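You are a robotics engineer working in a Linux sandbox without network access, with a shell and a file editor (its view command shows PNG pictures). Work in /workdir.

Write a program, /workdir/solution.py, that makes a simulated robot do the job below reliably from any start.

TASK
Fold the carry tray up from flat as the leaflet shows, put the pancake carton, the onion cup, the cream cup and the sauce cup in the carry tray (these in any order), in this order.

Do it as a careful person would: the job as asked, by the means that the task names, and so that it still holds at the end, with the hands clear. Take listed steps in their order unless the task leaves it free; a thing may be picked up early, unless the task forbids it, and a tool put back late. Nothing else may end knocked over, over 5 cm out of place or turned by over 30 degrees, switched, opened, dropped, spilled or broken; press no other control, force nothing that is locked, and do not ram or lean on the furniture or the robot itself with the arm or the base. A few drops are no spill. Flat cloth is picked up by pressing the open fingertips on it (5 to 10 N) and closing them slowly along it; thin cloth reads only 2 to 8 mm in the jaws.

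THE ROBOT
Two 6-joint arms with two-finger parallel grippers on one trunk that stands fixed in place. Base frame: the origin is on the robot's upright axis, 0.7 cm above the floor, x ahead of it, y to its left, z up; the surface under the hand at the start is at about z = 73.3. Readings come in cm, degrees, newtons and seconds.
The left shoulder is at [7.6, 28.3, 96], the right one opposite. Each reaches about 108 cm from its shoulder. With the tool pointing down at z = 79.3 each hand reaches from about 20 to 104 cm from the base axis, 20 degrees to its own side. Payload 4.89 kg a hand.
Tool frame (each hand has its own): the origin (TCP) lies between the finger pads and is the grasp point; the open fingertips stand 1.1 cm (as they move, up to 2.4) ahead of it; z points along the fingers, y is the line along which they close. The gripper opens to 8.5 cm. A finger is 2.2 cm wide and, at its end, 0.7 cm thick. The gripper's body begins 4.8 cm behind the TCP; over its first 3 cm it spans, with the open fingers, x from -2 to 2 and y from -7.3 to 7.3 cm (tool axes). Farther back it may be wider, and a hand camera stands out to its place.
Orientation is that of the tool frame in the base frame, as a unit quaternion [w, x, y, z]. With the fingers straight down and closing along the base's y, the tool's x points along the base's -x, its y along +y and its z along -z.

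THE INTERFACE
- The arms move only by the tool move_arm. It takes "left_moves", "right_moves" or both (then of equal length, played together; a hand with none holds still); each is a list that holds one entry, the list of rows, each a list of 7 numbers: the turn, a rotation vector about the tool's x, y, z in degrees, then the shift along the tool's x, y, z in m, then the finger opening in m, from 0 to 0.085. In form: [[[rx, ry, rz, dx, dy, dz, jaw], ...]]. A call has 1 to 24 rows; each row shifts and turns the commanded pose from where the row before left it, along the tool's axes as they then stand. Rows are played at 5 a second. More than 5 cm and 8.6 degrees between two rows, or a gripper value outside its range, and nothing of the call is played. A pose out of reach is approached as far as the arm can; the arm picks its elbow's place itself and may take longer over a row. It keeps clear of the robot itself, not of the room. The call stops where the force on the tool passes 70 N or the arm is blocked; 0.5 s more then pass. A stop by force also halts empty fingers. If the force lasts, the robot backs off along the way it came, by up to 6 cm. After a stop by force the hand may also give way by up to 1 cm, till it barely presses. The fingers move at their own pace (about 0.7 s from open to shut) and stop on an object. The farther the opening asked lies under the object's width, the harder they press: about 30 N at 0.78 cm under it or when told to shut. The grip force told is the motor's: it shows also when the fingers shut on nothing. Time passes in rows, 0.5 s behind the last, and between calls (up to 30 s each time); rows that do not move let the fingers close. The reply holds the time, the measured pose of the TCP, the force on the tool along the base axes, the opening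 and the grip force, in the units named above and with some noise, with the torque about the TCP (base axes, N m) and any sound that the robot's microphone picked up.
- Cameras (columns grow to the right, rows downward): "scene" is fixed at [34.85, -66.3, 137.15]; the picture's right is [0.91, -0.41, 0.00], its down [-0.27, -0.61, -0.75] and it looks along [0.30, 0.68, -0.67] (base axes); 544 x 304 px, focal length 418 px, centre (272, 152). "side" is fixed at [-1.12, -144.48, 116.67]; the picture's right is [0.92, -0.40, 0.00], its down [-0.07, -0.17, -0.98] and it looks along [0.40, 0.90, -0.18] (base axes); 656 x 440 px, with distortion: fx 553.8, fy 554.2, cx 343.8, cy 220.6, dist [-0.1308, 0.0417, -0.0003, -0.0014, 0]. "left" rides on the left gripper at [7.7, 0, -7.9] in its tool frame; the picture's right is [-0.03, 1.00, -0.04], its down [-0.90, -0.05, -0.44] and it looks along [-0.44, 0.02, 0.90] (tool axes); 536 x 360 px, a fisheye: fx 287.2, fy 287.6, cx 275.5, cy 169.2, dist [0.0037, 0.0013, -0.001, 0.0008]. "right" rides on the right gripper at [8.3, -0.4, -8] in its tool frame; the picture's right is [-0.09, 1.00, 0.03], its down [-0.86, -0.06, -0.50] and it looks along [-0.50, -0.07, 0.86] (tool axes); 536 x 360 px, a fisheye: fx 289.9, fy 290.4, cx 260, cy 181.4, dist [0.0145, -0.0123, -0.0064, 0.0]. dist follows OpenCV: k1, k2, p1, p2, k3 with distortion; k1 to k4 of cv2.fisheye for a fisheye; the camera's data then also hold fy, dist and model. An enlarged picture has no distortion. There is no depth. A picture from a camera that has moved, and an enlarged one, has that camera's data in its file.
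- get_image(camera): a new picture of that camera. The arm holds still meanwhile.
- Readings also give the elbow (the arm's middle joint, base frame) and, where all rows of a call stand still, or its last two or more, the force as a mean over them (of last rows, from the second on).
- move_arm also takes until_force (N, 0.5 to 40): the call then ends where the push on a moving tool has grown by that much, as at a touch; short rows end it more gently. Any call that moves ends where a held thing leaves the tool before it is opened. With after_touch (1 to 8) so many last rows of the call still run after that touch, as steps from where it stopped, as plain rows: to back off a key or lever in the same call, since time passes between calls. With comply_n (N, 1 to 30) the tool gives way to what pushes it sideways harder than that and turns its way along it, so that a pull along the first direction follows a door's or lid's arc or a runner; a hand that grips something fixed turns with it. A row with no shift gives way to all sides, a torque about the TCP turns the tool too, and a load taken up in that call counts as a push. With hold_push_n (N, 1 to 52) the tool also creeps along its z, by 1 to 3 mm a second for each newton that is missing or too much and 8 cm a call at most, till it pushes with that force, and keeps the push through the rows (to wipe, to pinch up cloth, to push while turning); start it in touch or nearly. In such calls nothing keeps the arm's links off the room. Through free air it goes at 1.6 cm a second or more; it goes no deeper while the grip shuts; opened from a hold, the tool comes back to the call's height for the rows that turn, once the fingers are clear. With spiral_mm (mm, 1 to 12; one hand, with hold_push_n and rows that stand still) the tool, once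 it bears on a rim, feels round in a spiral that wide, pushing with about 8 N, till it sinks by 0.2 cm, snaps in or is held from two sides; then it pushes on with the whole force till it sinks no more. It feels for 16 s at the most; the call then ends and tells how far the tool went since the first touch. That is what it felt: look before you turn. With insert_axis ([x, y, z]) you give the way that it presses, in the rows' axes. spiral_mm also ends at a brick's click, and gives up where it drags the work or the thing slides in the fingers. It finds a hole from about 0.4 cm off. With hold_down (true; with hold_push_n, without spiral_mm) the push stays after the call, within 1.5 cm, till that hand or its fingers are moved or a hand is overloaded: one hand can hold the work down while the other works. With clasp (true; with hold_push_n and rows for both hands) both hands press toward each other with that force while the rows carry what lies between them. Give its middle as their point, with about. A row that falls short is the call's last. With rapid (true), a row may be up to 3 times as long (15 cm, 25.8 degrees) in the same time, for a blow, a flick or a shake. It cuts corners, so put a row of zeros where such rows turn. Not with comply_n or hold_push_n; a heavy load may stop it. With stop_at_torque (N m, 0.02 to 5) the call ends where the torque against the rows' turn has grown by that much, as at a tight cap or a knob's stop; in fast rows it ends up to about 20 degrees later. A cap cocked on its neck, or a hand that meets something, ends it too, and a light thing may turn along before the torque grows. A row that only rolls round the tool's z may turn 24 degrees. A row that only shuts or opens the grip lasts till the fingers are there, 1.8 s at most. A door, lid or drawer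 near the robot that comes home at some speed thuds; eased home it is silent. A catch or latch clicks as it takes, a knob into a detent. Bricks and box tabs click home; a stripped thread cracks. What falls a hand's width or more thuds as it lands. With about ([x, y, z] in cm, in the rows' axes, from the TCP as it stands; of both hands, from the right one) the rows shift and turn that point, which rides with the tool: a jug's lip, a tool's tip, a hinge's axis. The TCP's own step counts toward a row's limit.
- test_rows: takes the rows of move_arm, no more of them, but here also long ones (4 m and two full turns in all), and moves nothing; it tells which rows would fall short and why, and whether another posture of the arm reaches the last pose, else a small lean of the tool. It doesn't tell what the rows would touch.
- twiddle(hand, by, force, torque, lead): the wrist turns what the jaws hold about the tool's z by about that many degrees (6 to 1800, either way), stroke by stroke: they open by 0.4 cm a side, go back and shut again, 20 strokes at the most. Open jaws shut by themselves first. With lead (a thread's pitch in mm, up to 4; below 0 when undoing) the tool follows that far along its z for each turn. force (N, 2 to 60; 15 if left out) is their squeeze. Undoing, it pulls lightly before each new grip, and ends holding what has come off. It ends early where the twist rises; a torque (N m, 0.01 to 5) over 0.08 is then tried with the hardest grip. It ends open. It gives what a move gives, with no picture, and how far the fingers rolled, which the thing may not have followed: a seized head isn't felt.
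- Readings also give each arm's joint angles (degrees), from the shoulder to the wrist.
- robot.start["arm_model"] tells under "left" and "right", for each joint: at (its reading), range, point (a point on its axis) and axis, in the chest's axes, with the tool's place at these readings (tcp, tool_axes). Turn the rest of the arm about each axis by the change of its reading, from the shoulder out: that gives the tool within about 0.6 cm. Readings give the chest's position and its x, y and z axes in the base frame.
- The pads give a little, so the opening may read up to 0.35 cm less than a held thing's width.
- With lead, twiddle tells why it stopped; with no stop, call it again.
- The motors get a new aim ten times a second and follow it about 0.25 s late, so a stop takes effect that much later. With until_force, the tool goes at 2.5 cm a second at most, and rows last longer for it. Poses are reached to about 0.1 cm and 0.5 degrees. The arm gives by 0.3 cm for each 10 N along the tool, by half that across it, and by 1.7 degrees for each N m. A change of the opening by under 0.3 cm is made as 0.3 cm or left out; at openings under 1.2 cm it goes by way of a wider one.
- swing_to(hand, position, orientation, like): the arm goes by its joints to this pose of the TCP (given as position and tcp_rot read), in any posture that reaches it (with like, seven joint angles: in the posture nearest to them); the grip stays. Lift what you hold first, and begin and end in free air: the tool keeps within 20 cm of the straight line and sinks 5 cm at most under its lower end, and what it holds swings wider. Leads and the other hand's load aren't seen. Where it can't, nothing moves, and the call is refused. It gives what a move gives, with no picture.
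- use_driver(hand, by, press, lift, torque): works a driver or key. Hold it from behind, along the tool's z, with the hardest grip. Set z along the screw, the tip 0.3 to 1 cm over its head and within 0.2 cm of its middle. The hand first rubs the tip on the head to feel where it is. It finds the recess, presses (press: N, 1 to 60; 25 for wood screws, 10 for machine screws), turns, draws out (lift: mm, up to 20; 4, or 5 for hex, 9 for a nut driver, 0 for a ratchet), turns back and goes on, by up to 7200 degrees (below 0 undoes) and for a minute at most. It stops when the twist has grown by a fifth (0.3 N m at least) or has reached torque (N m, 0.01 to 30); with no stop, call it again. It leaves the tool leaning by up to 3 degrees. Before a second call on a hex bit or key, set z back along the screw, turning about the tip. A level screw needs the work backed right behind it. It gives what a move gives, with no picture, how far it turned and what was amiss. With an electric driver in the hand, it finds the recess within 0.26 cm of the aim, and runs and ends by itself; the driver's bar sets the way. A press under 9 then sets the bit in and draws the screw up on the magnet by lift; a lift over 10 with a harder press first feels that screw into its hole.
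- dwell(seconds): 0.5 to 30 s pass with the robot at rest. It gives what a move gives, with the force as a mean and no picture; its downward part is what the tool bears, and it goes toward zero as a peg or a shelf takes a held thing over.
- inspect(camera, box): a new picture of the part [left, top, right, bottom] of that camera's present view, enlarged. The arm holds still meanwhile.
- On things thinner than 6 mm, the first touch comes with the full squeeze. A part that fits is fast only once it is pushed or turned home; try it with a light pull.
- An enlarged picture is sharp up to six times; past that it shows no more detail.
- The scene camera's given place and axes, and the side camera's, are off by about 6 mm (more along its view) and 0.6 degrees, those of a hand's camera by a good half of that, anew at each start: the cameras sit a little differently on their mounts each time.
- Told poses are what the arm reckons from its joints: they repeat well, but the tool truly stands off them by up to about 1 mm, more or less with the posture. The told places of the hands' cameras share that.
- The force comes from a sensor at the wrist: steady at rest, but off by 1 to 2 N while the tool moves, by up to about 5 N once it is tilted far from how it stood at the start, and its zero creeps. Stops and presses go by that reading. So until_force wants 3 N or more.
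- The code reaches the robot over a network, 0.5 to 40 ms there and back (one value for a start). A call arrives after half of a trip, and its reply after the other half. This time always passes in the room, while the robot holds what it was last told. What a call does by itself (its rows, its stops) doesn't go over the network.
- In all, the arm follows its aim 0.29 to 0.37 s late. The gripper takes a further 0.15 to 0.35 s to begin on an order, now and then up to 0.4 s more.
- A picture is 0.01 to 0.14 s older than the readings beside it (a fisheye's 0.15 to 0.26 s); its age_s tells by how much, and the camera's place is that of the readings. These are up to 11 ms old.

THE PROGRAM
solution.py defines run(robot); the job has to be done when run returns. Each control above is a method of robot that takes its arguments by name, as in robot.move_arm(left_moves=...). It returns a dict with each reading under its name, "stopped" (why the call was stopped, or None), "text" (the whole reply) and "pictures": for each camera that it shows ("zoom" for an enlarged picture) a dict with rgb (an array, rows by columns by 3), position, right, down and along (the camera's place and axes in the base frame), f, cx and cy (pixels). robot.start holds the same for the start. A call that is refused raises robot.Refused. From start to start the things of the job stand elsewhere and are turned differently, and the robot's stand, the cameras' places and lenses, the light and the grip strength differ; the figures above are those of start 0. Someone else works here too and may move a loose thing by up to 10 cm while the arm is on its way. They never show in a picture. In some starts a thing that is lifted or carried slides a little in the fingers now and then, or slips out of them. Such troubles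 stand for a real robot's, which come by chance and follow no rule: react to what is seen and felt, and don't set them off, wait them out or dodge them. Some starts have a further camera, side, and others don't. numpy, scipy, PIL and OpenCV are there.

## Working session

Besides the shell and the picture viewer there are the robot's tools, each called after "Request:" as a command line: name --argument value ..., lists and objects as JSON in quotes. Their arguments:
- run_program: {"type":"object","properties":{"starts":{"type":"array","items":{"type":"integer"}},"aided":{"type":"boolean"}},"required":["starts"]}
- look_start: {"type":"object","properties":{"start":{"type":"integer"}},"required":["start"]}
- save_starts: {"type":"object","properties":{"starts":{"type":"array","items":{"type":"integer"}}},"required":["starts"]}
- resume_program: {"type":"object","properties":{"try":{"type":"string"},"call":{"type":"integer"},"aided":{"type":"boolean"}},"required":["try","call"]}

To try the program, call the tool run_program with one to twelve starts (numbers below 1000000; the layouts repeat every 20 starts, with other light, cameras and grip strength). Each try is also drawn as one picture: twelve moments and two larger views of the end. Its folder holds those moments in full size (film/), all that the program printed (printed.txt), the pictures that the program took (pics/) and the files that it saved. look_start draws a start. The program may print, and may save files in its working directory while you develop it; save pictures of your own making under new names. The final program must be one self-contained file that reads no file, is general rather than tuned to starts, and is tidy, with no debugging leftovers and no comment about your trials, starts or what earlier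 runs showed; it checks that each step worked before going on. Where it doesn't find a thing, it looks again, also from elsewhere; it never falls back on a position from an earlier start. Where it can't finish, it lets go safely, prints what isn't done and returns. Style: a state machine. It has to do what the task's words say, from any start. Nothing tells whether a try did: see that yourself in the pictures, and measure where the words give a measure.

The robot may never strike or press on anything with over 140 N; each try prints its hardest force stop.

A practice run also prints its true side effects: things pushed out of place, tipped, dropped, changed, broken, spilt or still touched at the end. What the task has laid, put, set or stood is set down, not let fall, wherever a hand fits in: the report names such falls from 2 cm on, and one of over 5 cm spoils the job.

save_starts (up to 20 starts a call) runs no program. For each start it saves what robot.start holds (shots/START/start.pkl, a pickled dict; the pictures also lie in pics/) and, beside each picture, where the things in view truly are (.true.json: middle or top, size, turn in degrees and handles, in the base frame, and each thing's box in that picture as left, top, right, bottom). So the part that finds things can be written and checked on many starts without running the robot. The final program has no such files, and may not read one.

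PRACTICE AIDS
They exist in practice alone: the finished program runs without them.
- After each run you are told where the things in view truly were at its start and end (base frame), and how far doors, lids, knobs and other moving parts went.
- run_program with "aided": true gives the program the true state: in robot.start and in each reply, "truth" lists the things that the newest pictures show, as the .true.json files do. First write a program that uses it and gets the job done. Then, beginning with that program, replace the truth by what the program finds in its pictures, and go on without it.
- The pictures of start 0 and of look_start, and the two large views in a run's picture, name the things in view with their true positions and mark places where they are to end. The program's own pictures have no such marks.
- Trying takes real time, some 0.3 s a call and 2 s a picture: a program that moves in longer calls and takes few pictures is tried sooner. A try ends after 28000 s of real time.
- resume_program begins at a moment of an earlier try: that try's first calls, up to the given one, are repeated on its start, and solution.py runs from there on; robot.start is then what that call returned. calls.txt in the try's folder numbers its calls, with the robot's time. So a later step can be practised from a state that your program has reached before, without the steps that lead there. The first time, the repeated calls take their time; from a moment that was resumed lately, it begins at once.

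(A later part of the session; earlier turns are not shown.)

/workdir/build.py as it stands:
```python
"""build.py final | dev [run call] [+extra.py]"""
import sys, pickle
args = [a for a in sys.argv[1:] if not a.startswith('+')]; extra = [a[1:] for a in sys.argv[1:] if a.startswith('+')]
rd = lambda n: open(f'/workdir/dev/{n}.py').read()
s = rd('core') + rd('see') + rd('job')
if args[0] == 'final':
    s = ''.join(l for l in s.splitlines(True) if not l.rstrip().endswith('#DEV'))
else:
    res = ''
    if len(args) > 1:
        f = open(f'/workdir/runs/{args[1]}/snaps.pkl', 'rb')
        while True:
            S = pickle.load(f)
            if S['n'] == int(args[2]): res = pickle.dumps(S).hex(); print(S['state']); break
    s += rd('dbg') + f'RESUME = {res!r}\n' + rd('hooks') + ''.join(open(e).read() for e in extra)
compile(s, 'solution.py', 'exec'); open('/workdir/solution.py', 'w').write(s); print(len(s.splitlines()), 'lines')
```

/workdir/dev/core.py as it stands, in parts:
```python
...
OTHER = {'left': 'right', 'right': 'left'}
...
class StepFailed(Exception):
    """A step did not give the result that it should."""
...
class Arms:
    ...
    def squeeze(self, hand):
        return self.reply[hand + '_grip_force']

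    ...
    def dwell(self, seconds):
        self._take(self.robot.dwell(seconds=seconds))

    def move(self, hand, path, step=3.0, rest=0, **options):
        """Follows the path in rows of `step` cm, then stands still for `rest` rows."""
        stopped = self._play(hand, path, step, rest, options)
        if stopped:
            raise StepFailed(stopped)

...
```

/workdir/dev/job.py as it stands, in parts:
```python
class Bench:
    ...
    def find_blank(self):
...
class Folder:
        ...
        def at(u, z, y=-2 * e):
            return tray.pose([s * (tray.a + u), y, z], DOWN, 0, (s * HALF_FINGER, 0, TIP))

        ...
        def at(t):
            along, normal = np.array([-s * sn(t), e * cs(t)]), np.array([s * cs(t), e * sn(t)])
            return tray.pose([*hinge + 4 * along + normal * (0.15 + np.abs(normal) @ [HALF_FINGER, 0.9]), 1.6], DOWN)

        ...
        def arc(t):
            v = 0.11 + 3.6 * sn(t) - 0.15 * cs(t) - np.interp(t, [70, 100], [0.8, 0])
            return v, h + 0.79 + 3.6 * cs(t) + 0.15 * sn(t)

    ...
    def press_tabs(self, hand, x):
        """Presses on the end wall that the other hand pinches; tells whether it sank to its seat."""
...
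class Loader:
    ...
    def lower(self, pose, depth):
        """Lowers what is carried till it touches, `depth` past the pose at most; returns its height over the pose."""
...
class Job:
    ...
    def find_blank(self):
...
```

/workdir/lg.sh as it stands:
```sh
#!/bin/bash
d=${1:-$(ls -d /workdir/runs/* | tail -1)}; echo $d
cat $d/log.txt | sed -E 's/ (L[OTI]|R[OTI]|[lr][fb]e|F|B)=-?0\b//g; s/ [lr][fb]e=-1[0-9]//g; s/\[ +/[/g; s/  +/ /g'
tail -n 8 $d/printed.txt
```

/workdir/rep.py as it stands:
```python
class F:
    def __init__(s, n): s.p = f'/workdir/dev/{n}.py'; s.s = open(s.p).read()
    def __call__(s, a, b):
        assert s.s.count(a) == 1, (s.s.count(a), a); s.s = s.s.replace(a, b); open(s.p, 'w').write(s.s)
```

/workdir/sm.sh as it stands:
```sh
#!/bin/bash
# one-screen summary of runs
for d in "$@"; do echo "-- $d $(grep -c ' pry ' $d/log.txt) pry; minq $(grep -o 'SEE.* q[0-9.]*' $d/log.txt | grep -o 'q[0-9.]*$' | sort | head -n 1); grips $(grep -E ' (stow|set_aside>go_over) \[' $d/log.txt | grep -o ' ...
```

Request:
run_program --starts '[20,22,24,27,29,33,35,37]' --aided true

```text
start 20: the program ran to its end; ended at 746 s after 315 calls; force stops 0; side effects: none; picture: runs/034_start20/film.png
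truly, at the start (base frame, cm): carry tray middle [65.0, -1.9, 73.5], turned -67.0 degrees; pancake carton middle [58.3, 34.9, 75.4], turned -18.0 degrees; carry tray inside top [65.4, -1.8, 73.6], turned -67.0 degrees; onion cup middle [68.7, 35.1, 74.9], turned -116.0 degrees; cream cup middle [52.0, -25.2, 74.9], turned -137.0 degrees; sauce cup middle [67.7, -28.5, 74.9], turned -86.0 degrees; carry tray right front ear middle [60.8, -18.3, 73.5], turned to 0.0 degrees (shut 90.0, open 0.0); carry tray right wall top middle [71.2, -16.7, 73.5], turned to 0.0 degrees (shut 90.0, open 0.0); carry tray right outer wall middle [70.0, -14.0, 73.5], turned to 0.0 degrees (shut 90.0, open 0.0); carry tray right inner wall middle [72.3, -19.3, 73.5], turned to 0.0 degrees (shut 90.0, open 0.0); carry tray front wall middle [55.5, -5.9, 73.5], turned to 0.0 degrees (shut 90.0, open 0.0); carry tray left inner wall middle [57.8, 15.5, 73.5], turned to 0.0 degrees (shut 90.0, open 0.0); carry tray left wall top middle [58.9, 12.8, 73.5], turned to 0.0 degrees (shut 90.0, open 0.0); carry tray left outer wall middle [60.0, 10.1, 73.5], turned to 0.0 degrees (shut 90.0, open 0.0); carry tray left back ear middle [69.2, 14.4, 73.5], turned to 0.0 degrees (shut 90.0, open 0.0); carry tray right back ear middle [79.6, -10.5, 73.5], turned to 0.0 degrees (shut 90.0, open 0.0)
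truly, at the end (base frame, cm): carry tray middle [64.8, -1.7, 73.5], turned -69.0 degrees; pancake carton middle [63.5, -5.4, 75.7], turned -68.0 degrees; carry tray inside top [65.2, -1.5, 73.6], turned -69.0 degrees; onion cup middle [60.6, 1.6, 75.2], turned -165.0 degrees; cream cup middle [66.9, 3.0, 75.2], turned -156.0 degrees; sauce cup middle [69.5, -3.8, 75.2], turned -105.0 degrees; carry tray left wall top middle [61.2, 7.8, 78.6], turned to 93.5 degrees (shut 90.0, open 0.0); carry tray right wall top middle [68.5, -11.1, 78.6], turned to 93.4 degrees (shut 90.0, open 0.0); carry tray left outer wall middle [61.0, 8.1, 76.1], turned to 89.5 degrees (shut 90.0, open 0.0); carry tray right outer wall middle [68.6, -11.4, 76.1], turned to 89.5 degrees (shut 90.0, open 0.0); carry tray left front ear middle [57.2, 6.2, 76.0], turned to 89.6 degrees (shut 90.0, open 0.0); carry tray right front ear middle [64.5, -12.6, 76.0], turned to 89.6 degrees (shut 90.0, open 0.0); carry tray left inner wall middle [61.3, 7.4, 76.1], turned to 85.7 degrees (shut 90.0, open 0.0); carry tray right inner wall middle [68.4, -10.7, 76.1], turned to 85.8 degrees (shut 90.0, open 0.0); carry tray left back ear middle [65.2, 9.3, 76.0], turned to 89.6 degrees (shut 90.0, open 0.0); carry tray right back ear middle [72.5, -9.5, 76.0], turned to 89.6 degrees (shut 90.0, open 0.0)
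truly, parts that move: carry tray right front ear turns from 90 (shut) to 0 (open) degrees: 0 at the start, -25.3 to 141.8 on the way, 89.6 at the end; carry tray right wall top turns from 90 (shut) to 0 (open) degrees: 0 at the start, 0 to 95.2 on the way, 93.4 at the end; carry tray right outer wall turns from 90 (shut) to 0 (open) degrees: 0 at the start, 0 to 90.6 on the way, 89.5 at the end; carry tray right inner wall turns from 90 (shut) to 0 (open) degrees: 0 at the start, 0 to 137.7 on the way, 85.8 at the end; carry tray front wall turns from 90 (shut) to 0 (open) degrees: 0 at the start, 0 to 145.3 on the way, 89.3 at the end; carry tray left inner wall turns from 90 (shut) to 0 (open) degrees: 0 at the start, 0 to 136.7 on the way, 85.7 at the end; carry tray left wall top turns from 90 (shut) to 0 (open) degrees: 0 at the start, 0 to 95.1 on the way, 93.5 at the end; carry tray left outer wall turns from 90 (shut) to 0 (open) degrees: 0 at the start, 0 to 90.5 on the way, 89.5 at the end

start 22: the program ran to its end; ended at 799 s after 338 calls; force stops 0; side effects: none; picture: runs/034_start22/film.png
truly, at the start (base frame, cm): carry tray middle [66.2, 5.0, 73.3], turned -69.0 degrees; pancake carton middle [66.1, 35.5, 75.2], turned -136.0 degrees; carry tray inside top [66.6, 5.1, 73.5], turned -69.0 degrees; onion cup middle [76.8, 32.5, 74.9], turned -49.0 degrees; cream cup middle [65.4, -30.4, 74.9], turned -93.0 degrees; sauce cup middle [73.9, -28.8, 74.9], turned -96.0 degrees; carry tray right front ear middle [61.8, -11.4, 73.3], turned to 0.0 degrees (shut 90.0, open 0.0); carry tray left back ear middle [70.6, 21.3, 73.3], turned to 0.0 degrees (shut 90.0, open 0.0); carry tray left inner wall middle [59.4, 22.8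, 73.3], turned to 0.0 degrees (shut 90.0, open 0.0); carry tray left wall top middle [60.4, 20.1, 73.3], turned to 0.0 degrees (shut 90.0, open 0.0); carry tray right inner wall middle [73.0, -12.9, 73.3], turned to 0.0 degrees (shut 90.0, open 0.0); carry tray left outer wall middle [61.5, 17.4, 73.3], turned to 0.0 degrees (shut 90.0, open 0.0); carry tray right wall top middle [72.0, -10.2, 73.3], turned to 0.0 degrees (shut 90.0, open 0.0); carry tray right outer wall middle [70.9, -7.5, 73.3], turned to 0.0 degrees (shut 90.0, open 0.0); carry tray front wall middle [56.8, 1.4, 73.3], turned to 0.0 degrees (shut 90.0, open 0.0); carry tray left front ear middle [52.0, 14.2, 73.3], turned to 0.0 degrees (shut 90.0, open 0.0)
truly, at the end (base frame, cm): carry tray middle [65.8, 5.1, 73.3], turned -70.0 degrees; pancake carton middle [64.5, 1.7, 75.5], turned 110.0 degrees; carry tray inside top [66.2, 5.2, 73.5], turned -70.0 degrees; onion cup middle [61.9, 8.9, 75.2], turned -97.0 degrees; cream cup middle [68.0, 9.5, 75.2], turned -114.0 degrees; sauce cup middle [70.4, 2.9, 75.2], turned -121.0 degrees; carry tray left wall top middle [62.3, 14.9, 78.5], turned to 93.5 degrees (shut 90.0, open 0.0); carry tray right wall top middle [69.3, -4.7, 78.5], turned to 93.5 degrees (shut 90.0, open 0.0); carry tray left outer wall middle [62.2, 15.2, 75.9], turned to 89.5 degrees (shut 90.0, open 0.0); carry tray right outer wall middle [69.4, -5.1, 75.9], turned to 89.5 degrees (shut 90.0, open 0.0); carry tray left front ear middle [58.4, 13.4, 75.8], turned to 89.6 degrees (shut 90.0, open 0.0); carry tray right front ear middle [65.4, -6.1, 75.8], turned to 89.6 degrees (shut 90.0, open 0.0); carry tray left inner wall middle [62.4, 14.5, 75.9], turned to 85.7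 degrees (shut 90.0, open 0.0); carry tray right inner wall middle [69.2, -4.4, 75.9], turned to 85.7 degrees (shut 90.0, open 0.0); carry tray left back ear middle [66.2, 16.3, 75.8], turned to 89.6 degrees (shut 90.0, open 0.0); carry tray right back ear middle [73.3, -3.3, 75.8], turned to 89.6 degrees (shut 90.0, open 0.0)
truly, parts that move: carry tray right front ear turns from 90 (shut) to 0 (open) degrees: 0 at the start, -27.3 to 142.4 on the way, 89.6 at the end; carry tray left back ear turns from 90 (shut) to 0 (open) degrees: 0 at the start, -27.9 to 142.2 on the way, 89.6 at the end; carry tray left inner wall turns from 90 (shut) to 0 (open) degrees: 0 at the start, 0 to 137.1 on the way, 85.7 at the end; carry tray left wall top turns from 90 (shut) to 0 (open) degrees: 0 at the start, 0 to 95.2 on the way, 93.5 at the end; carry tray right inner wall turns from 90 (shut) to 0 (open) degrees: 0 at the start, 0 to 139.5 on the way, 85.7 at the end; carry tray left outer wall turns from 90 (shut) to 0 (open) degrees: 0 at the start, -0.1 to 90.5 on the way, 89.5 at the end; carry tray right wall top turns from 90 (shut) to 0 (open) degrees: 0 at the start, 0 to 95.2 on the way, 93.5 at the end; carry tray right outer wall turns from 90 (shut) to 0 (open) degrees: 0 at the start, 0 to 90.6 on the way, 89.5 at the end
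STOW: stopped in row 5 (right hand): the held thing left the tool; the commanded pose is now the measured one

start 24: the program ran to its end; ended at 749 s after 303 calls; force stops 0; side effects: none; picture: runs/034_start24/film.png
truly, at the start (base frame, cm): carry tray middle [67.4, 5.1, 74.2], turned -55.0 degrees; pancake carton middle [62.1, 46.7, 76.0], turned -65.0 degrees; carry tray inside top [67.7, 5.4, 74.4], turned -55.0 degrees; onion cup middle [69.8, 39.7, 75.9], turned -113.0 degrees; cream cup middle [58.4, -17.5, 75.9], turned -89.0 degrees; sauce cup middle [72.6, -21.9, 75.9], turned -52.0 degrees; carry tray front wall middle [58.9, -0.8, 74.2], turned to 0.0 degrees (shut 90.0, open 0.0); carry tray right front ear middle [66.8, -11.8, 74.2], turned to 0.0 degrees (shut 90.0, open 0.0); carry tray right outer wall middle [74.9, -5.6, 74.2], turned to 0.0 degrees (shut 90.0, open 0.0); carry tray left front ear middle [51.3, 10.4, 74.2], turned to 0.0 degrees (shut 90.0, open 0.0); carry tray right wall top middle [76.6, -8.1, 74.2], turned to 0.0 degrees (shut 90.0, open 0.0); carry tray right inner wall middle [78.2, -10.5, 74.2], turned to 0.0 degrees (shut 90.0, open 0.0); carry tray left inner wall middle [56.5, 20.7, 74.2], turned to 0.0 degrees (shut 90.0, open 0.0); carry tray left outer wall middle [59.9, 15.9, 74.2], turned to 0.0 degrees (shut 90.0, open 0.0); carry tray left wall top middle [58.2, 18.3, 74.2], turned to 0.0 degrees (shut 90.0, open 0.0); carry tray back wall middle [75.9, 11.0, 74.2], turned to 0.0 degrees (shut 90.0, open 0.0)
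truly, at the end (base frame, cm): carry tray middle [67.0, 5.1, 74.2], turned -57.0 degrees; pancake carton middle [66.5, 1.2, 76.3], turned -57.0 degrees; carry tray inside top [67.4, 5.3, 74.4], turned -57.0 degrees; onion cup middle [62.1, 7.9, 76.2], turned -156.0 degrees; cream cup middle [67.8, 10.0, 76.2], turned -103.0 degrees; sauce cup middle [72.0, 3.8, 76.2], turned -66.0 degrees; carry tray left wall top middle [61.5, 13.6, 79.5], turned to 93.6 degrees (shut 90.0, open 0.0); carry tray right wall top middle [72.6, -3.4, 79.5], turned to 93.4 degrees (shut 90.0, open 0.0); carry tray left outer wall middle [61.3, 13.9, 76.9], turned to 89.5 degrees (shut 90.0, open 0.0); carry tray right outer wall middle [72.7, -3.7, 76.9], turned to 89.5 degrees (shut 90.0, open 0.0); carry tray left front ear middle [57.9, 11.3, 76.8], turned to 89.6 degrees (shut 90.0, open 0.0); carry tray right front ear middle [69.0, -5.8, 76.8], turned to 89.6 degrees (shut 90.0, open 0.0); carry tray left inner wall middle [61.7, 13.3, 76.9], turned to 85.6 degrees (shut 90.0, open 0.0); carry tray right inner wall middle [72.4, -3.1, 76.9], turned to 85.8 degrees (shut 90.0, open 0.0); carry tray left back ear middle [65.1, 16.0, 76.8], turned to 89.6 degrees (shut 90.0, open 0.0); carry tray right back ear middle [76.2, -1.1, 76.8], turned to 89.6 degrees (shut 90.0, open 0.0)
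truly, parts that move: carry tray front wall turns from 90 (shut) to 0 (open) degrees: 0 at the start, 0 to 145.6 on the way, 89.3 at the end; carry tray right front ear turns from 90 (shut) to 0 (open) degrees: 0 at the start, -26.4 to 141.2 on the way, 89.6 at the end; carry tray right outer wall turns from 90 (shut) to 0 (open) degrees: 0 at the start, 0 to 90.6 on the way, 89.5 at the end; carry tray left front ear turns from 90 (shut) to 0 (open) degrees: 0 at the start, -26.4 to 142.9 on the way, 89.6 at the end; carry tray right wall top turns from 90 (shut) to 0 (open) degrees: 0 at the start, 0 to 95.3 on the way, 93.4 at the end; carry tray right inner wall turns from 90 (shut) to 0 (open) degrees: 0 at the start, 0 to 137.9 on the way, 85.8 at the end; carry tray left inner wall turns from 90 (shut) to 0 (open) degrees: 0 at the start, 0 to 136.8 on the way, 85.6 at the end; carry tray left outer wall turns from 90 (shut) to 0 (open) degrees: 0 at the start, 0 to 90.5 on the way, 89.5 at the end

start 27: the program ran to its end; ended at 763 s after 322 calls; force stops 0; side effects: none; picture: runs/034_start27/film.png
truly, at the start (base frame, cm): carry tray middle [68.6, 7.6, 74.1], turned -53.0 degrees; pancake carton middle [61.5, 34.9, 75.9], turned 177.0 degrees; carry tray inside top [69.0, 7.9, 74.3], turned -53.0 degrees; onion cup middle [74.3, 37.3, 75.8], turned -124.0 degrees; cream cup middle [62.7, -28.2, 75.8], turned -109.0 degrees; sauce cup middle [80.8, -22.4, 75.8], turned -99.0 degrees; carry tray left inner wall middle [58.1, 21.7, 74.1], turned to 0.0 degrees (shut 90.0, open 0.0); carry tray left back ear middle [69.4, 24.1, 74.1], turned to 0.0 degrees (shut 90.0, open 0.0); carry tray left wall top middle [59.8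, 19.5, 74.1], turned to 0.0 degrees (shut 90.0, open 0.0); carry tray left outer wall middle [61.5, 17.3, 74.1], turned to 0.0 degrees (shut 90.0, open 0.0); carry tray left front ear middle [52.7, 11.6, 74.1], turned to 0.0 degrees (shut 90.0, open 0.0); carry tray right front ear middle [67.9, -8.8, 74.1], turned to 0.0 degrees (shut 90.0, open 0.0); carry tray back wall middle [77.1, 14.0, 74.1], turned to 0.0 degrees (shut 90.0, open 0.0); carry tray right inner wall middle [79.2, -6.4, 74.1], turned to 0.0 degrees (shut 90.0, open 0.0); carry tray right wall top middle [77.5, -4.2, 74.1], turned to 0.0 degrees (shut 90.0, open 0.0); carry tray front wall middle [60.2, 1.3, 74.1], turned to 0.0 degrees (shut 90.0, open 0.0)
truly, at the end (base frame, cm): carry tray middle [68.5, 7.6, 74.1], turned -54.0 degrees; pancake carton middle [68.2, 3.8, 76.2], turned 126.0 degrees; carry tray inside top [68.8, 7.8, 74.3], turned -54.0 degrees; onion cup middle [63.6, 10.2, 76.1], turned -162.0 degrees; cream cup middle [69.2, 12.3, 76.1], turned -121.0 degrees; sauce cup middle [73.4, 6.7, 76.1], turned -111.0 degrees; carry tray left wall top middle [63.1, 15.0, 79.1], turned to 93.2 degrees (shut 90.0, open 0.0); carry tray right wall top middle [73.8, 0.1, 79.1], turned to 93.4 degrees (shut 90.0, open 0.0); carry tray left outer wall middle [62.9, 15.3, 76.6], turned to 89.4 degrees (shut 90.0, open 0.0); carry tray right outer wall middle [74.0, -0.2, 76.6], turned to 89.4 degrees (shut 90.0, open 0.0); carry tray left front ear middle [59.4, 12.3, 76.5], turned to 89.6 degrees (shut 90.0, open 0.0); carry tray left inner wall middle [63.3, 14.7, 76.6], turned to 86.0 degrees (shut 90.0, open 0.0); carry tray right front ear middle [70.2, -2.5, 76.5], turned to 89.6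 degrees (shut 90.0, open 0.0); carry tray right inner wall middle [73.6, 0.4, 76.6], turned to 85.8 degrees (shut 90.0, open 0.0); carry tray left back ear middle [66.7, 17.6, 76.5], turned to 89.6 degrees (shut 90.0, open 0.0); carry tray right back ear middle [77.5, 2.8, 76.5], turned to 89.6 degrees (shut 90.0, open 0.0)
truly, parts that move: carry tray left inner wall turns from 90 (shut) to 0 (open) degrees: 0 at the start, 0 to 139.2 on the way, 86 at the end; carry tray left back ear turns from 90 (shut) to 0 (open) degrees: 0 at the start, -27.9 to 143 on the way, 89.6 at the end; carry tray left wall top turns from 90 (shut) to 0 (open) degrees: 0 at the start, 0 to 95.1 on the way, 93.2 at the end; carry tray left outer wall turns from 90 (shut) to 0 (open) degrees: 0 at the start, 0 to 90.6 on the way, 89.4 at the end; carry tray left front ear turns from 90 (shut) to 0 (open) degrees: 0 at the start, -26 to 143.9 on the way, 89.6 at the end; carry tray right front ear turns from 90 (shut) to 0 (open) degrees: 0 at the start, -26 to 144.1 on the way, 89.6 at the end; carry tray back wall turns from 90 (shut) to 0 (open) degrees: 0 at the start, 0 to 146.5 on the way, 89.3 at the end; carry tray right inner wall turns from 90 (shut) to 0 (open) degrees: 0 at the start, 0 to 138.2 on the way, 85.8 at the end

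start 29: the program ran to its end; ended at 778 s after 313 calls; force stops 0; side effects: none; picture: runs/034_start29/film.png
truly, at the start (base frame, cm): carry tray middle [54.8, -11.9, 74.3], turned -105.0 degrees; pancake carton middle [54.0, 19.1, 76.2], turned -153.0 degrees; carry tray inside top [55.2, -12.0, 74.4], turned -105.0 degrees; onion cup middle [64.7, 21.3, 75.7], turned -110.0 degrees; cream cup middle [40.9, -41.5, 75.7], turned -97.0 degrees; sauce cup middle [57.2, -42.5, 75.7], turned -120.0 degrees; carry tray left inner wall middle [59.4, 5.7, 74.3], turned to 0.0 degrees (shut 90.0, open 0.0); carry tray left wall top middle [58.7, 3.0, 74.3], turned to 0.0 degrees (shut 90.0, open 0.0); carry tray left front ear middle [48.5, 3.2, 74.3], turned to 0.0 degrees (shut 90.0, open 0.0); carry tray left outer wall middle [58.0, 0.3, 74.3], turned to 0.0 degrees (shut 90.0, open 0.0); carry tray right back ear middle [61.2, -27.0, 74.3], turned to 0.0 degrees (shut 90.0, open 0.0); carry tray left back ear middle [67.7, -1.7, 74.3], turned to 0.0 degrees (shut 90.0, open 0.0); carry tray right inner wall middle [50.3, -29.5, 74.3], turned to 0.0 degrees (shut 90.0, open 0.0); carry tray right wall top middle [51.0, -26.8, 74.3], turned to 0.0 degrees (shut 90.0, open 0.0); carry tray front wall middle [45.1, -9.4, 74.3], turned to 0.0 degrees (shut 90.0, open 0.0); carry tray right outer wall middle [51.7, -24.0, 74.3], turned to 0.0 degrees (shut 90.0, open 0.0)
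truly, at the end (base frame, cm): carry tray middle [54.6, -12.0, 74.3], turned -104.0 degrees; pancake carton middle [51.7, -14.0, 76.5], turned 76.0 degrees; carry tray inside top [55.0, -12.1, 74.4], turned -104.0 degrees; onion cup middle [53.7, -6.6, 76.0], turned 168.0 degrees; cream cup middle [58.9, -9.5, 76.0], turned -137.0 degrees; sauce cup middle [57.3, -16.2, 76.0], turned -157.0 degrees; carry tray left wall top middle [57.0, -2.5, 79.3], turned to 93.4 degrees (shut 90.0, open 0.0); carry tray right wall top middle [52.3, -21.4, 79.3], turned to 93.2 degrees (shut 90.0, open 0.0); carry tray left outer wall middle [57.1, -2.2, 76.8], turned to 89.4 degrees (shut 90.0, open 0.0); carry tray right outer wall middle [52.2, -21.7, 76.8], turned to 89.4 degrees (shut 90.0, open 0.0); carry tray left front ear middle [52.9, -1.5, 76.7], turned to 89.6 degrees (shut 90.0, open 0.0); carry tray right front ear middle [48.2, -20.4, 76.7], turned to 89.6 degrees (shut 90.0, open 0.0); carry tray left inner wall middle [56.9, -2.9, 76.8], turned to 85.7 degrees (shut 90.0, open 0.0); carry tray right inner wall middle [52.4, -21.0, 76.8], turned to 85.9 degrees (shut 90.0, open 0.0); carry tray left back ear middle [61.1, -3.6, 76.7], turned to 89.6 degrees (shut 90.0, open 0.0); carry tray right back ear middle [56.4, -22.4, 76.7], turned to 89.6 degrees (shut 90.0, open 0.0)
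truly, parts that move: carry tray left inner wall turns from 90 (shut) to 0 (open) degrees: 0 at the start, 0 to 137.4 on the way, 85.7 at the end; carry tray left wall top turns from 90 (shut) to 0 (open) degrees: 0 at the start, 0 to 95.2 on the way, 93.4 at the end; carry tray left front ear turns from 90 (shut) to 0 (open) degrees: 0 at the start, -22.3 to 144 on the way, 89.6 at the end; carry tray left outer wall turns from 90 (shut) to 0 (open) degrees: 0 at the start, 0 to 90.6 on the way, 89.4 at the end; carry tray right back ear turns from 90 (shut) to 0 (open) degrees: 0 at the start, -27.9 to 142.8 on the way, 89.6 at the end; carry tray left back ear turns from 90 (shut) to 0 (open) degrees: 0 at the start, -27.9 to 144.3 on the way, 89.6 at the end; carry tray right inner wall turns from 90 (shut) to 0 (open) degrees: 0 at the start, 0 to 137.9 on the way, 85.9 at the end; carry tray right wall top turns from 90 (shut) to 0 (open) degrees: 0 at the start, 0 to 95.2 on the way, 93.2 at the end

start 33: the program ran to its end; ended at 743 s after 307 calls; force stops 0; side effects: none; picture: runs/034_start33/film.png
truly, at the start (base frame, cm): carry tray middle [63.7, -4.8, 73.4], turned -80.0 degrees; pancake carton middle [65.5, 26.7, 75.4], turned -98.0 degrees; carry tray inside top [64.1, -4.7, 73.5], turned -80.0 degrees; onion cup middle [78.0, 24.5, 74.9], turned -120.0 degrees; cream cup middle [54.1, -32.3, 74.9], turned -136.0 degrees; sauce cup middle [67.3, -34.4, 74.9], turned -126.0 degrees; carry tray right front ear middle [56.4, -19.1, 73.4], turned to 0.0 degrees (shut 90.0, open 0.0); carry tray right inner wall middle [66.7, -22.5, 73.4], turned to 0.0 degrees (shut 90.0, open 0.0); carry tray right wall top middle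 [66.3, -19.8, 73.4], turned to 0.0 degrees (shut 90.0, open 0.0); carry tray right outer wall middle [65.8, -17.1, 73.4], turned to 0.0 degrees (shut 90.0, open 0.0); carry tray left inner wall middle [60.7, 12.9, 73.4], turned to 0.0 degrees (shut 90.0, open 0.0); carry tray left wall top middle [61.2, 10.2, 73.4], turned to 0.0 degrees (shut 90.0, open 0.0); carry tray front wall middle [54.1, -6.4, 73.4], turned to 0.0 degrees (shut 90.0, open 0.0); carry tray right back ear middle [75.4, -15.9, 73.4], turned to 0.0 degrees (shut 90.0, open 0.0); carry tray left outer wall middle [61.6, 7.5, 73.4], turned to 0.0 degrees (shut 90.0, open 0.0); carry tray left back ear middle [71.1, 9.5, 73.4], turned to 0.0 degrees (shut 90.0, open 0.0)
truly, at the end (base frame, cm): carry tray middle [63.7, -4.8, 73.4], turned -81.0 degrees; pancake carton middle [61.7, -8.0, 75.7], turned -81.0 degrees; carry tray inside top [64.1, -4.8, 73.5], turned -81.0 degrees; onion cup middle [60.6, -0.4, 75.2], turned -175.0 degrees; cream cup middle [66.9, -0.8, 75.2], turned -162.0 degrees; sauce cup middle [68.1, -7.9, 75.2], turned -152.0 degrees; carry tray left wall top middle [62.2, 4.7, 78.3], turned to 93.5 degrees (shut 90.0, open 0.0); carry tray right wall top middle [65.2, -14.4, 78.3], turned to 93.4 degrees (shut 90.0, open 0.0); carry tray left outer wall middle [62.2, 5.1, 75.9], turned to 89.4 degrees (shut 90.0, open 0.0); carry tray right outer wall middle [65.2, -14.7, 75.9], turned to 89.4 degrees (shut 90.0, open 0.0); carry tray left front ear middle [58.2, 4.1, 75.8], turned to 89.6 degrees (shut 90.0, open 0.0); carry tray right front ear middle [61.2, -15.0, 75.8], turned to 89.6 degrees (shut 90.0, open 0.0); carry tray left inner wall middle [62.3, 4.4, 75.8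], turned to 85.7 degrees (shut 90.0, open 0.0); carry tray right inner wall middle [65.1, -14.0, 75.9], turned to 85.8 degrees (shut 90.0, open 0.0); carry tray left back ear middle [66.3, 5.3, 75.8], turned to 89.6 degrees (shut 90.0, open 0.0); carry tray right back ear middle [69.2, -13.8, 75.8], turned to 89.6 degrees (shut 90.0, open 0.0)
truly, parts that move: carry tray right front ear turns from 90 (shut) to 0 (open) degrees: 0 at the start, -27.3 to 143.3 on the way, 89.6 at the end; carry tray right inner wall turns from 90 (shut) to 0 (open) degrees: 0 at the start, 0 to 138.4 on the way, 85.8 at the end; carry tray right wall top turns from 90 (shut) to 0 (open) degrees: 0 at the start, 0 to 95.2 on the way, 93.4 at the end; carry tray right outer wall turns from 90 (shut) to 0 (open) degrees: 0 at the start, -0.1 to 90.6 on the way, 89.4 at the end; carry tray left inner wall turns from 90 (shut) to 0 (open) degrees: 0 at the start, 0 to 139.3 on the way, 85.7 at the end; carry tray left wall top turns from 90 (shut) to 0 (open) degrees: 0 at the start, 0 to 95.1 on the way, 93.5 at the end; carry tray front wall turns from 90 (shut) to 0 (open) degrees: 0 at the start, 0 to 145.9 on the way, 89.3 at the end; carry tray right back ear turns from 90 (shut) to 0 (open) degrees: 0 at the start, -25.4 to 143.7 on the way, 89.6 at the end

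start 35: the program ran to its end; ended at 987 s after 391 calls; force stops 0; side effects: none; picture: runs/034_start35/film.png
truly, at the start (base frame, cm): carry tray middle [59.0, -6.3, 74.0], turned -107.0 degrees; pancake carton middle [48.2, 26.0, 75.9], turned 160.0 degrees; carry tray inside top [59.5, -6.4, 74.1], turned -107.0 degrees; onion cup middle [70.1, 26.0, 75.5], turned -107.0 degrees; cream cup middle [45.5, -30.3, 75.5], turned -139.0 degrees; sauce cup middle [56.2, -33.3, 75.5], turned -101.0 degrees; carry tray right inner wall middle [54.0, -23.2, 74.0], turned to 0.0 degrees (shut 90.0, open 0.0); carry tray right wall top middle [54.8, -20.4, 74.0], turned to 0.0 degrees (shut 90.0, open 0.0); carry tray right outer wall middle [55.7, -17.6, 74.0], turned to 0.0 degrees (shut 90.0, open 0.0); carry tray right back ear middle [65.6, -21.3, 74.0], turned to 0.0 degrees (shut 90.0, open 0.0); carry tray left front ear middle [52.5, 8.7, 74.0], turned to 0.0 degrees (shut 90.0, open 0.0); carry tray left inner wall middle [64.1, 10.6, 74.0], turned to 0.0 degrees (shut 90.0, open 0.0); carry tray right front ear middle [45.3, -15.3, 74.0], turned to 0.0 degrees (shut 90.0, open 0.0); carry tray left wall top middle [63.3, 7.8, 74.0], turned to 0.0 degrees (shut 90.0, open 0.0); carry tray left outer wall middle [62.4, 5.0, 74.0], turned to 0.0 degrees (shut 90.0, open 0.0); carry tray left back ear middle [72.8, 2.7, 74.0], turned to 0.0 degrees (shut 90.0, open 0.0)
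truly, at the end (base frame, cm): carry tray middle [59.9, -3.6, 74.0], turned -108.0 degrees; pancake carton middle [48.2, 26.0, 75.9], turned 160.0 degrees; carry tray inside top [60.3, -3.8, 74.1], turned -108.0 degrees; onion cup middle [70.1, 26.0, 75.5], turned -107.0 degrees; cream cup middle [45.5, -30.3, 75.5], turned -139.0 degrees; sauce cup middle [56.2, -33.3, 75.5], turned -101.0 degrees; carry tray left inner wall middle [64.1, 9.2, 78.1], turned to 92.7 degrees (shut 90.0, open 0.0); carry tray left wall top middle [64.4, 10.1, 75.7], turned to 9.9 degrees (shut 90.0, open 0.0); carry tray right wall top middle [57.1, -12.1, 79.1], turned to 92.9 degrees (shut 90.0, open 0.0); carry tray left outer wall middle [63.6, 7.5, 74.8], turned to 17.6 degrees (shut 90.0, open 0.0); carry tray right outer wall middle [57.0, -12.4, 76.6], turned to 89.5 degrees (shut 90.0, open 0.0); carry tray left front ear middle [58.4, 6.7, 76.5], turned to 83.0 degrees (shut 90.0, open 0.0); carry tray right front ear middle [52.7, -10.6, 76.5], turned to 89.6 degrees (shut 90.0, open 0.0); carry tray right inner wall middle [57.2, -11.7, 76.6], turned to 86.3 degrees (shut 90.0, open 0.0); carry tray left back ear middle [67.0, 3.6, 76.4], turned to 86.9 degrees (shut 90.0, open 0.0); carry tray right back ear middle [61.4, -13.5, 76.4], turned to 89.7 degrees (shut 90.0, open 0.0)
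truly, parts that move: carry tray right inner wall turns from 90 (shut) to 0 (open) degrees: 0 at the start, 0 to 139.2 on the way, 86.3 at the end; carry tray right wall top turns from 90 (shut) to 0 (open) degrees: 0 at the start, 0 to 95.1 on the way, 92.9 at the end; carry tray right outer wall turns from 90 (shut) to 0 (open) degrees: 0 at the start, 0 to 90.5 on the way, 89.5 at the end; carry tray right back ear turns from 90 (shut) to 0 (open) degrees: 0 at the start, -27.9 to 144.9 on the way, 89.7 at the end; carry tray left front ear turns from 90 (shut) to 0 (open) degrees: 0 at the start, -25.8 to 141.3 on the way, 83 at the end; carry tray left inner wall turns from 90 (shut) to 0 (open) degrees: 0 at the start, 0 to 154.7 on the way, 92.7 at the end; carry tray right front ear turns from 90 (shut) to 0 (open) degrees: 0 at the start, -25.8 to 144.2 on the way, 89.6 at the end; carry tray left wall top turns from 90 (shut) to 0 (open) degrees: 0 at the start, -0.7 to 23.7 on the way, 9.9 at the end
ROLL_END: the tabs of an end wall are not in
ROLL_END: the tabs of an end wall are not in
ROLL_END: the tabs of an end wall are not in
ROLL_END: the tabs of an end wall are not in
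ROLL_END: the tabs of an end wall are not in
Not done: locking the left end wall, putting the onion cup in the tray, putting the pancake carton in the tray, putting the cream cup in the tray, putting the sauce cup in the tray

start 37: the program ran to its end; ended at 771 s after 323 calls; force stops 0; side effects: none; picture: runs/034_start37/film.png
truly, at the start (base frame, cm): carry tray middle [56.4, 2.4, 75.1], turned -108.0 degrees; pancake carton middle [53.7, 31.5, 77.0], turned 143.0 degrees; carry tray inside top [56.8, 2.3, 75.2], turned -108.0 degrees; onion cup middle [68.2, 32.9, 76.7], turned -66.0 degrees; cream cup middle [57.3, -33.2, 76.7], turned -117.0 degrees; sauce cup middle [73.6, -31.6, 76.7], turned -52.0 degrees; carry tray left inner wall middle [61.9, 19.5, 75.1], turned to 0.0 degrees (shut 90.0, open 0.0); carry tray left wall top middle [61.1, 17.0, 75.1], turned to 0.0 degrees (shut 90.0, open 0.0); carry tray right back ear middle [61.9, -13.2, 75.1], turned to 0.0 degrees (shut 90.0, open 0.0); carry tray left outer wall middle [60.3, 14.4, 75.1], turned to 0.0 degrees (shut 90.0, open 0.0); carry tray right inner wall middle [51.0, -14.7, 75.1], turned to 0.0 degrees (shut 90.0, open 0.0); carry tray left back ear middle [70.0, 12.0, 75.1], turned to 0.0 degrees (shut 90.0, open 0.0); carry tray right wall top middle [51.8, -12.1, 75.1], turned to 0.0 degrees (shut 90.0, open 0.0); carry tray right outer wall middle [52.6, -9.5, 75.1], turned to 0.0 degrees (shut 90.0, open 0.0); carry tray left front ear middle [50.9, 18.1, 75.1], turned to 0.0 degrees (shut 90.0, open 0.0); carry tray back wall middle [66.1, -0.7, 75.1], turned to 0.0 degrees (shut 90.0, open 0.0)
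truly, at the end (base frame, cm): carry tray middle [56.2, 2.1, 75.1], turned -107.0 degrees; pancake carton middle [52.9, 0.0, 77.3], turned 74.0 degrees; carry tray inside top [56.6, 2.0, 75.2], turned -107.0 degrees; onion cup middle [55.1, 7.7, 77.0], turned -134.0 degrees; cream cup middle [60.6, 4.8, 77.0], turned -154.0 degrees; sauce cup middle [58.5, -2.4, 77.0], turned -90.0 degrees; carry tray right wall top middle [53.4, -7.3, 79.9], turned to 93.2 degrees (shut 90.0, open 0.0); carry tray left wall top middle [59.0, 11.5, 79.9], turned to 93.3 degrees (shut 90.0, open 0.0); carry tray right outer wall middle [53.3, -7.6, 77.5], turned to 89.4 degrees (shut 90.0, open 0.0); carry tray left outer wall middle [59.1, 11.9, 77.5], turned to 89.4 degrees (shut 90.0, open 0.0); carry tray right front ear middle [49.3, -6.0, 77.4], turned to 89.6 degrees (shut 90.0, open 0.0); carry tray left front ear middle [54.9, 12.8, 77.4], turned to 89.6 degrees (shut 90.0, open 0.0); carry tray right inner wall middle [53.5, -6.9, 77.5], turned to 85.9 degrees (shut 90.0, open 0.0); carry tray left inner wall middle [58.9, 11.2, 77.5], turned to 85.8 degrees (shut 90.0, open 0.0); carry tray right back ear middle [57.6, -8.5, 77.4], turned to 89.6 degrees (shut 90.0, open 0.0); carry tray left back ear middle [63.2, 10.3, 77.4], turned to 89.6 degrees (shut 90.0, open 0.0)
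truly, parts that move: carry tray left inner wall turns from 90 (shut) to 0 (open) degrees: 0 at the start, 0 to 140.2 on the way, 85.8 at the end; carry tray left wall top turns from 90 (shut) to 0 (open) degrees: 0 at the start, 0 to 95.2 on the way, 93.3 at the end; carry tray right back ear turns from 90 (shut) to 0 (open) degrees: 0 at the start, -27.3 to 143.5 on the way, 89.6 at the end; carry tray left outer wall turns from 90 (shut) to 0 (open) degrees: 0 at the start, 0 to 90.6 on the way, 89.4 at the end; carry tray right inner wall turns from 90 (shut) to 0 (open) degrees: 0 at the start, 0 to 137.4 on the way, 85.9 at the end; carry tray left back ear turns from 90 (shut) to 0 (open) degrees: 0 at the start, -27.3 to 143.8 on the way, 89.6 at the end; carry tray right wall top turns from 90 (shut) to 0 (open) degrees: 0 at the start, 0 to 95.1 on the way, 93.2 at the end; carry tray right outer wall turns from 90 (shut) to 0 (open) degrees: 0 at the start, -0.1 to 90.6 on the way, 89.4 at the end
```

```bash
cd /workdir && ./sm.sh runs/034*
```

```text
-- runs/034_start20 12 pry; minq q0.88; grips 17.9 7.3 17.3 17.1  END clicks 4 undone: 
-- runs/034_start22 18 pry; minq q0.89; grips 16.9 10.5 17.6 17.2 17.7  END clicks 4 undone: 
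!! FAILED stow stopped in row 5 (right hand): the held thing left the tool; the commanded pose is now the measured one
-- runs/034_start24 12 pry; minq q0.88; grips 17.7 10.3 17.8 17.5  END clicks 4 undone: 
-- runs/034_start27 12 pry; minq q0.88; grips 15.6 6.2 15.5 16.1  END clicks 4 undone: 
-- runs/034_start29 18 pry; minq q0.91; grips 17.0 11.2 18.0 18.2  END clicks 4 undone: 
-- runs/034_start33 12 pry; minq q0.92; grips 18.1 8.6 17.3 17.8  END clicks 4 undone: 
-- runs/034_start35 13 pry; minq q0.82; grips  END clicks 2 undone: locking the left end wall, putting the onion cup in the tray, putting the pancake carton in the tray, putting the cream cup in the tray, putting the sauce cup in the tray
!! FAILED roll_end the tabs of an end wall are not in
!! FAILED roll_end the tabs of an end wall are not in
!! FAILED roll_end the tabs of an end wall are not in
!! FAILED roll_end the tabs of an end wall are not in
!! FAILED roll_end the tabs of an end wall are not in
Not done: locking the left end wall, putting the onion cup in the tray, putting the pancake carton in the tray, putting the cream cup in the tray, putting the sauce cup in the tray
-- runs/034_start37 13 pry; minq q0.81; grips 18.5 9.4 18.8 18.5  END clicks 4 undone: 
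```

```bash
cd /workdir && ./lg.sh runs/034_start35 > tmp/l.txt; n=$(grep -n "STATE lift_end" tmp/l.txt | sed -n 2p | cut -d: -f1); sed -n "$n,$((n+66))p" tmp/l.txt | grep -v "^[0-9]* . #[0-9]* press " | cut -c1-150; echo; ./lg.sh runs/034_start22 | grep -B4 -A12 "FAILED" | cut -c1-150
```

```text
== STATE lift_end call 171
480 r #172 hold>brace [-0.2 -4.93 0.45] F [2.3 -2.8 30.9] T=(58.5, -6.3, -106.0) 
482 r #173 hold>brace [-0.21 -4.93 0.45] F [0.2 -1.8 30. ] 
489 l #175 lift_end [0.02 16.19 3.18] F [-0.6 -1.3 -0.9] w 0.28 25.6 LT=2 LI=67 
494 l #176 lift_end [0.03 10.97 8.18] F [1.3 0.5 0. ] w 0.28 25.5 lfe=87 LO=60 LI=50 
496 l #177 lift_end [0. 10.93 8.23] F [0.8 -0.7 1.5] w 8.52 0.1 lfe=83 LO=26 LI=60 
498 l #178 lift_end [0.02 16.13 11.47] F [-0.3 -1.1 -0.2] w 8.52 0.0 
 SEE v26 lift_end>look q0.96 err [0.13 0.13 0. ] 0.0 LO=27/26 LI=61/60
== STATE roll_end call 180
504 r #181 hold>brace [-0.22 -5.02 0.45] F [0.5 0.6 30.4] 
513 l #183 roll_end [-4.29 11.07 3.85] F [-1. 1.9 0.7] lfe=89 LO=85 
520 l #184 roll_end [-4.29 11.07 3.84] F [-1. 1.6 0.6] 
524 l #185 roll_end [-4.29 6.07 6.62] F [-0.3 -0.5 1.4] LO=81 LT=5 LI=86 
527 l #186 roll_end [-4.29 8.71 6.22] F [-0.3 -0.3 1.5] w 5.28 0.8 lfe=86 LO=54 LT=3 LI=72 
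530 l #187 roll_end [-4.29 9.63 3.4 ] F [-2.6 6.1 9.8] w 5.44 5.2 lfe=84 LO=28 LT=9 LI=120 
533 l #188 roll_end [-4.33 8.16 3.38] F [-0.5 1. 2.2] w 2.92 0.9 lfe=97 lbe=97 LO=34 LI=142 
536 l #189 roll_end [-4.29 8.2 1.84] F [0.2 0.2 4.8] w 2.24 0.0 lfe=89 lbe=89 LT=16 LI=155 
538 l #190 roll_end [-4.28 8.5 1.42] F [-0.6 -1.6 3.7] w 1.44 0.0 lfe=87 lbe=87 LO=30 LT=20 
540 l #191 roll_end [-4.24 8.78 1.36] F [1. -2. 3.2] w 0.88 0.0 lfe=89 
542 r #192 let_go [-0.47 -5.09 2.67] F [0. 1.4 -0.5] T=(58.5, -6.2, -107.0) 
546 r #194 press_tabs [4.36 8.57 6.72] F [0.9 -4.4 1.6] F=90 LT=24 T=(58.5, -6.1, -107.0) 
548 r #195 press_tabs [4.24 8.66 5.23] F [-0.4 -0.6 -0.1] LO=32 LT=22 
561 l #203 press_tabs [-4.33 8.81 1.34] F [0.6 -1.6 1.6] w 2.0 0.1 lfe=86 LO=22 LT=20 
563 l #204 press_tabs [-4.3 8.81 1.34] F [1.3 -1. 1.9] w 2.0 0.1 T=(58.8, -6.1, -106.0) 
566 r #205 press_tabs [4.38 8.58 7.68] F [2.1 -3.6 -2.6] B=92 LO=25 T=(58.9, -5.8, -107.0) 
567 r #206 press_tabs [0.04 -3.92 9.97] F [-0.3 -0.5 -1.1] LO=28 LT=22 T=(58.9, -5.8, -106.0) 
570 l #207 roll_end [-4.26 8.81 8.17] F [0.1 -0.1 -0.3] w 2.0 0.0 LO=37 LT=10 LI=93 T=(58.9, -5.6, -107.0) 
 SEE v27 roll_end>overview q0.99 err [-0.03 0.08 0. ] 0.5 LO=34/37 LT=20/10 LI=85/93
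!! FAILED roll_end the tabs of an end wall are not in
578 l #211 back_off [-0.99 -0.79 21.95] F [-0.3 -0. 0.1] w 8.52 0.1 
579 l #212 back_off [-0.99 -0.79 21.95] F [-0.3 -0. 0.1] w 8.52 0.0 
580 r #213 back_off [-1.69 -30.72 23.96] F [0.8 1. -0.6] w 8.52 0.2 
581 r #214 back_off [-1.69 -30.72 23.96] F [0.8 1. -0.6] w 8.52 0.1 
 SEE v28 back_off>overview q0.98 err [-0.07 0.13 0. ] 0.4 
== STATE roll_end call 216
 SEE v29 hold>look q0.98 err [-0. 0.08 0. ] 0.4 
597 r #220 hold [0.04 -4.94 0.52] F [0.4 0.7 0.3] stopped in row 19 (right hand): the force on the tool changed by as mu
600 r #221 hold>brace [0.04 -4.93 0.46] F [-5.6 -2.8 26.5] 
602 r #222 hold>brace [0.04 -4.93 0.46] F [-1.2 -2.3 29.3] 
 SEE v30 hold>look q0.99 err [-0.01 0.06 0. ] 0.5 
612 l #226 roll_end [-4.31 11.05 3.87] F [0.3 1.4 0.4] lfe=90 LO=86 
619 l #227 roll_end [-4.31 11.05 3.87] F [0.3 1.1 0.4] 
623 l #228 roll_end [-4.28 6.06 6.6 ] F [0.2 -0.7 0.4] lfe=88 LO=49 
627 l #229 roll_end [-4.31 8.69 6.26] F [0.6 -0.5 1.3] w 5.16 0.1 lfe=85 LO=22 LI=88 
630 l #230 roll_end [-4.25 9.26 3.19] F [-0.6 -2.3 4.1] w 5.32 0.1 lfe=83 LI=121 
632 l #231 roll_end [-4.3 8.14 3.41] F [-0.8 -0.1 1.8] w 2.96 0.1 LO=9 LT=12 LI=128 
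635 l #232 roll_end [-4.33 8.24 1.8 ] F [-0.6 -1.9 2.2] w 2.24 0.0 lfe=87 LI=145 
637 l #233 roll_end [-4.26 8.52 1.38] F [-0.1 -2.7 2.3] w 1.52 0.0 LT=14 LI=150 
640 l #234 roll_end [-4.3 8.84 1.37] F [1.2 -3. 1.4] w 0.8 0.0 LO=3 
642 r #235 let_go [-0.17 -5.02 2.63] F [-0.3 0.7 -1.5] lfe=89 T=(58.9, -5.5, -107.0) 
645 r #237 press_tabs [4.29 8.55 6.71] F [1.5 -2.4 0.8] LO=6 LI=153 T=(58.9, -5.3, -107.0) 
647 r #238 press_tabs [4.29 8.59 5.27] F [0.3 -0. -1. ] lfe=92 LO=9 T=(58.9, -5.4, -107.0) 
660 l #246 press_tabs [-4.27 8.82 1.32] F [0.2 -2. 1.3] w 2.04 0.0 lfe=88 LO=2 

750 r #308 take [-3.77 -34.46 1.31] F [-0.3 0.1 1. ] w 4.46 17.3 
== STATE stow call 308
751 r #309 stow [-3.79 -34.44 3.31] F [-0.3 -0.1 -0.3] w 4.46 17.2 
752 r #310 stow>go_over [-1.89 -26.82 8.24] F [-0.2 -0.2 1.1] w 4.16 0.0 stopped in row 5 (right hand): the held thing left the tool; the comma
!! FAILED stow stopped in row 5 (right hand): the held thing left the tool; the commanded pose is now the measured one
754 l #311 back_off [-1.91 29.96 24.05] F [0.2 0.4 0.3] w 8.51 0.1 
755 l #312 back_off [-1.92 29.95 24.05] F [0.2 0.4 0.3] w 8.51 0.0 
756 r #313 back_off [-1.87 -26.78 8.24] F [-0.4 -0.5 0.6] w 5.15 0.1 
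758 r #314 back_off [-1.88 -26.82 12.96] F [-0.4 -0.3 0.4] w 5.15 0.1 
 SEE v51 back_off>overview q0.99 err [-0.07 -0.06 -0.04] -0.3 
== STATE fetch call 316
 ITEM v52 seek panca q0.91 [-2. -1.61] err [-0.09 1.13] dw 0.29 dh -0.01 tilt 0
 ITEM v52 seek sauce q1.00 [-3.62 -30.8 ] err [0.01 0.09] dw 0.05 dh -0.10 tilt 0
 ITEM v53 take sauce q1.00 [-3.59 -30.8 ] err [0.03 0.11] dw 0.04 dh -0.10 tilt 0
 ITEM v54 take sauce q1.00 [-3.53 -30.77] err [0.08 0.15] dw 0.01 dh -0.11 tilt 0
772 r #324 take [-3.59 -30.77 4.08] F [-0.1 -0.4 1.1] w 6.53 0.0 
774 r #325 take [-3.55 -30.81 1.27] F [-0.5 -0. 1.1] w 6.53 0.0 
```

```bash
cd /workdir && cp dev/job.py tmp/job_034.py && python3 - <<'E'
from rep import F
r=F('job')
r('''        arms.dwell(6)
        arms.move(hand, [at(-1.8, h), at(-0.9, h + 1.2), at(*arc(55)), at(*arc(70)), at(3.2, h + 1.3)], 0.6, rest=2)
        arms.move(hand, [at(3.2, h + 1.3, jaw) for jaw in np.linspace(1.2, 5.2, 11)], rest=3)
        arms.move(hand, [at(*arc(t), 5.2) for t in range(90, 141, 10)], 0.5, rest=2)
        clicks, (v, z) = arms.clicks, arc(140)
        arms.move(hand, [at(v, z, jaw) for jaw in np.linspace(4.8, v + 0.4, 6)], rest=3)
''','''        arms.move(hand, [at(-1.9, h - 1.4, jaw) for jaw in np.linspace(1.2, 4.8, 10)], rest=14)
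        # Tilted, the outer finger trails low enough to keep the outer wall from springing back.
        arms.move(hand, [at(-1.6, h, 4.8, 10), at(-0.8, h + 1.2, 4.8, 25), at(*arc(55), 4.8, 30), at(*arc(70), 4.8, 30),
                         at(3.2, h + 1.3, 4.8, 30)], 0.6, rest=2)
        arms.move(hand, [at(*arc(t), 4.8, 0.6 * (140 - t)) for t in range(90, 141, 10)], 0.5, rest=2)
        clicks, (v, z) = arms.clicks, arc(140)
        arms.move(hand, [at(v, z, jaw) for jaw in np.linspace(4.4, v + 0.4, 5)], rest=3)
''')
r('''        seated = self.press_tabs(OTHER[hand], -x)
''','''        if arms.squeeze(hand) < 4:
            raise StepFailed('an end wall is not between the fingers')
        seated = self.press_tabs(OTHER[hand], -x)
''')
E
cat > dev/e_one.py <<'E'
def experiment(J):
    try: getattr(J, J.find_blank().name.lower())()
    except StepFailed: pass
E
./lg.sh runs/034_start20 | grep -E " (roll_end|press_tabs) " | sed -n 2,17p | cut -c1-130; python3 build.py dev 034_start35 180 +dev/e_one.py
```

```text
360 l #125 roll_end [4.25 12.2 3.83] F [-0.8 2.4 -0.5] lfe=89 lbe=89 LO=85 
367 l #126 roll_end [4.26 12.21 3.84] F [-1. 2.2 -0.7] 
371 l #127 roll_end [4.23 7.23 6.53] F [0.3 1.2 1.7] LT=6 LI=82 
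375 l #128 roll_end [4.26 9.74 6.25] F [-0.7 -0.1 1.4] w 5.21 0.7 LO=79 LI=88 
378 l #129 roll_end [4.31 10.14 3.25] F [-0.2 -11.3 5.2] w 5.4 6.3 F=85 LO=84 LT=9 LI=122 T=(64.5, -1.8, -67.0) 
381 l #130 roll_end [4.23 9.28 3.35] F [-0. -0.5 3.5] w 3.28 0.6 LO=87 LT=7 LI=129 stopped in row 9 (left hand): the held thing le
382 l #131 roll_end [4.26 9.22 3.39] F [-1.3 -2.8 1.5] w 3.04 3.1 
385 l #132 roll_end [4.28 9.27 1.8 ] F [-0.4 0.3 6.5] w 2.39 4.8 B=86 LO=90 LT=18 LI=137 stopped in row 9 (left hand): the held th
387 l #133 roll_end [4.27 9.3 1.7 ] F [-0.2 -4.1 2.7] w 2.31 2.3 LT=21 LI=135 stopped in row 4 (left hand): the held thing left th
388 l #134 roll_end [4.27 9.31 1.7 ] F [0.4 -3.4 1.6] w 2.29 2.5 
390 l #135 roll_end [4.26 9.63 1.38] F [-0.1 -8.3 3.2] w 1.72 7.4 LT=37 LI=130 
392 l #136 roll_end [4.27 9.94 1.16] F [-0.8 -8.2 0.3] w 1.11 7.9 LT=52 LI=124 
399 r #139 press_tabs [-4.29 9.78 6.68] F [-1.3 1.5 0. ] 
401 r #140 press_tabs [-4.26 9.79 5.69] F [-5.4 1. 10.8] 
411 l #146 press_tabs [4.26 10.16 1.2 ] F [0.1 0.4 -0.5] w 2.04 0.0 
413 l #147 press_tabs [4.26 10.16 1.2 ] F [-0.2 -0.2 -0.1] w 2.04 0.0 
roll_end
1297 lines
```

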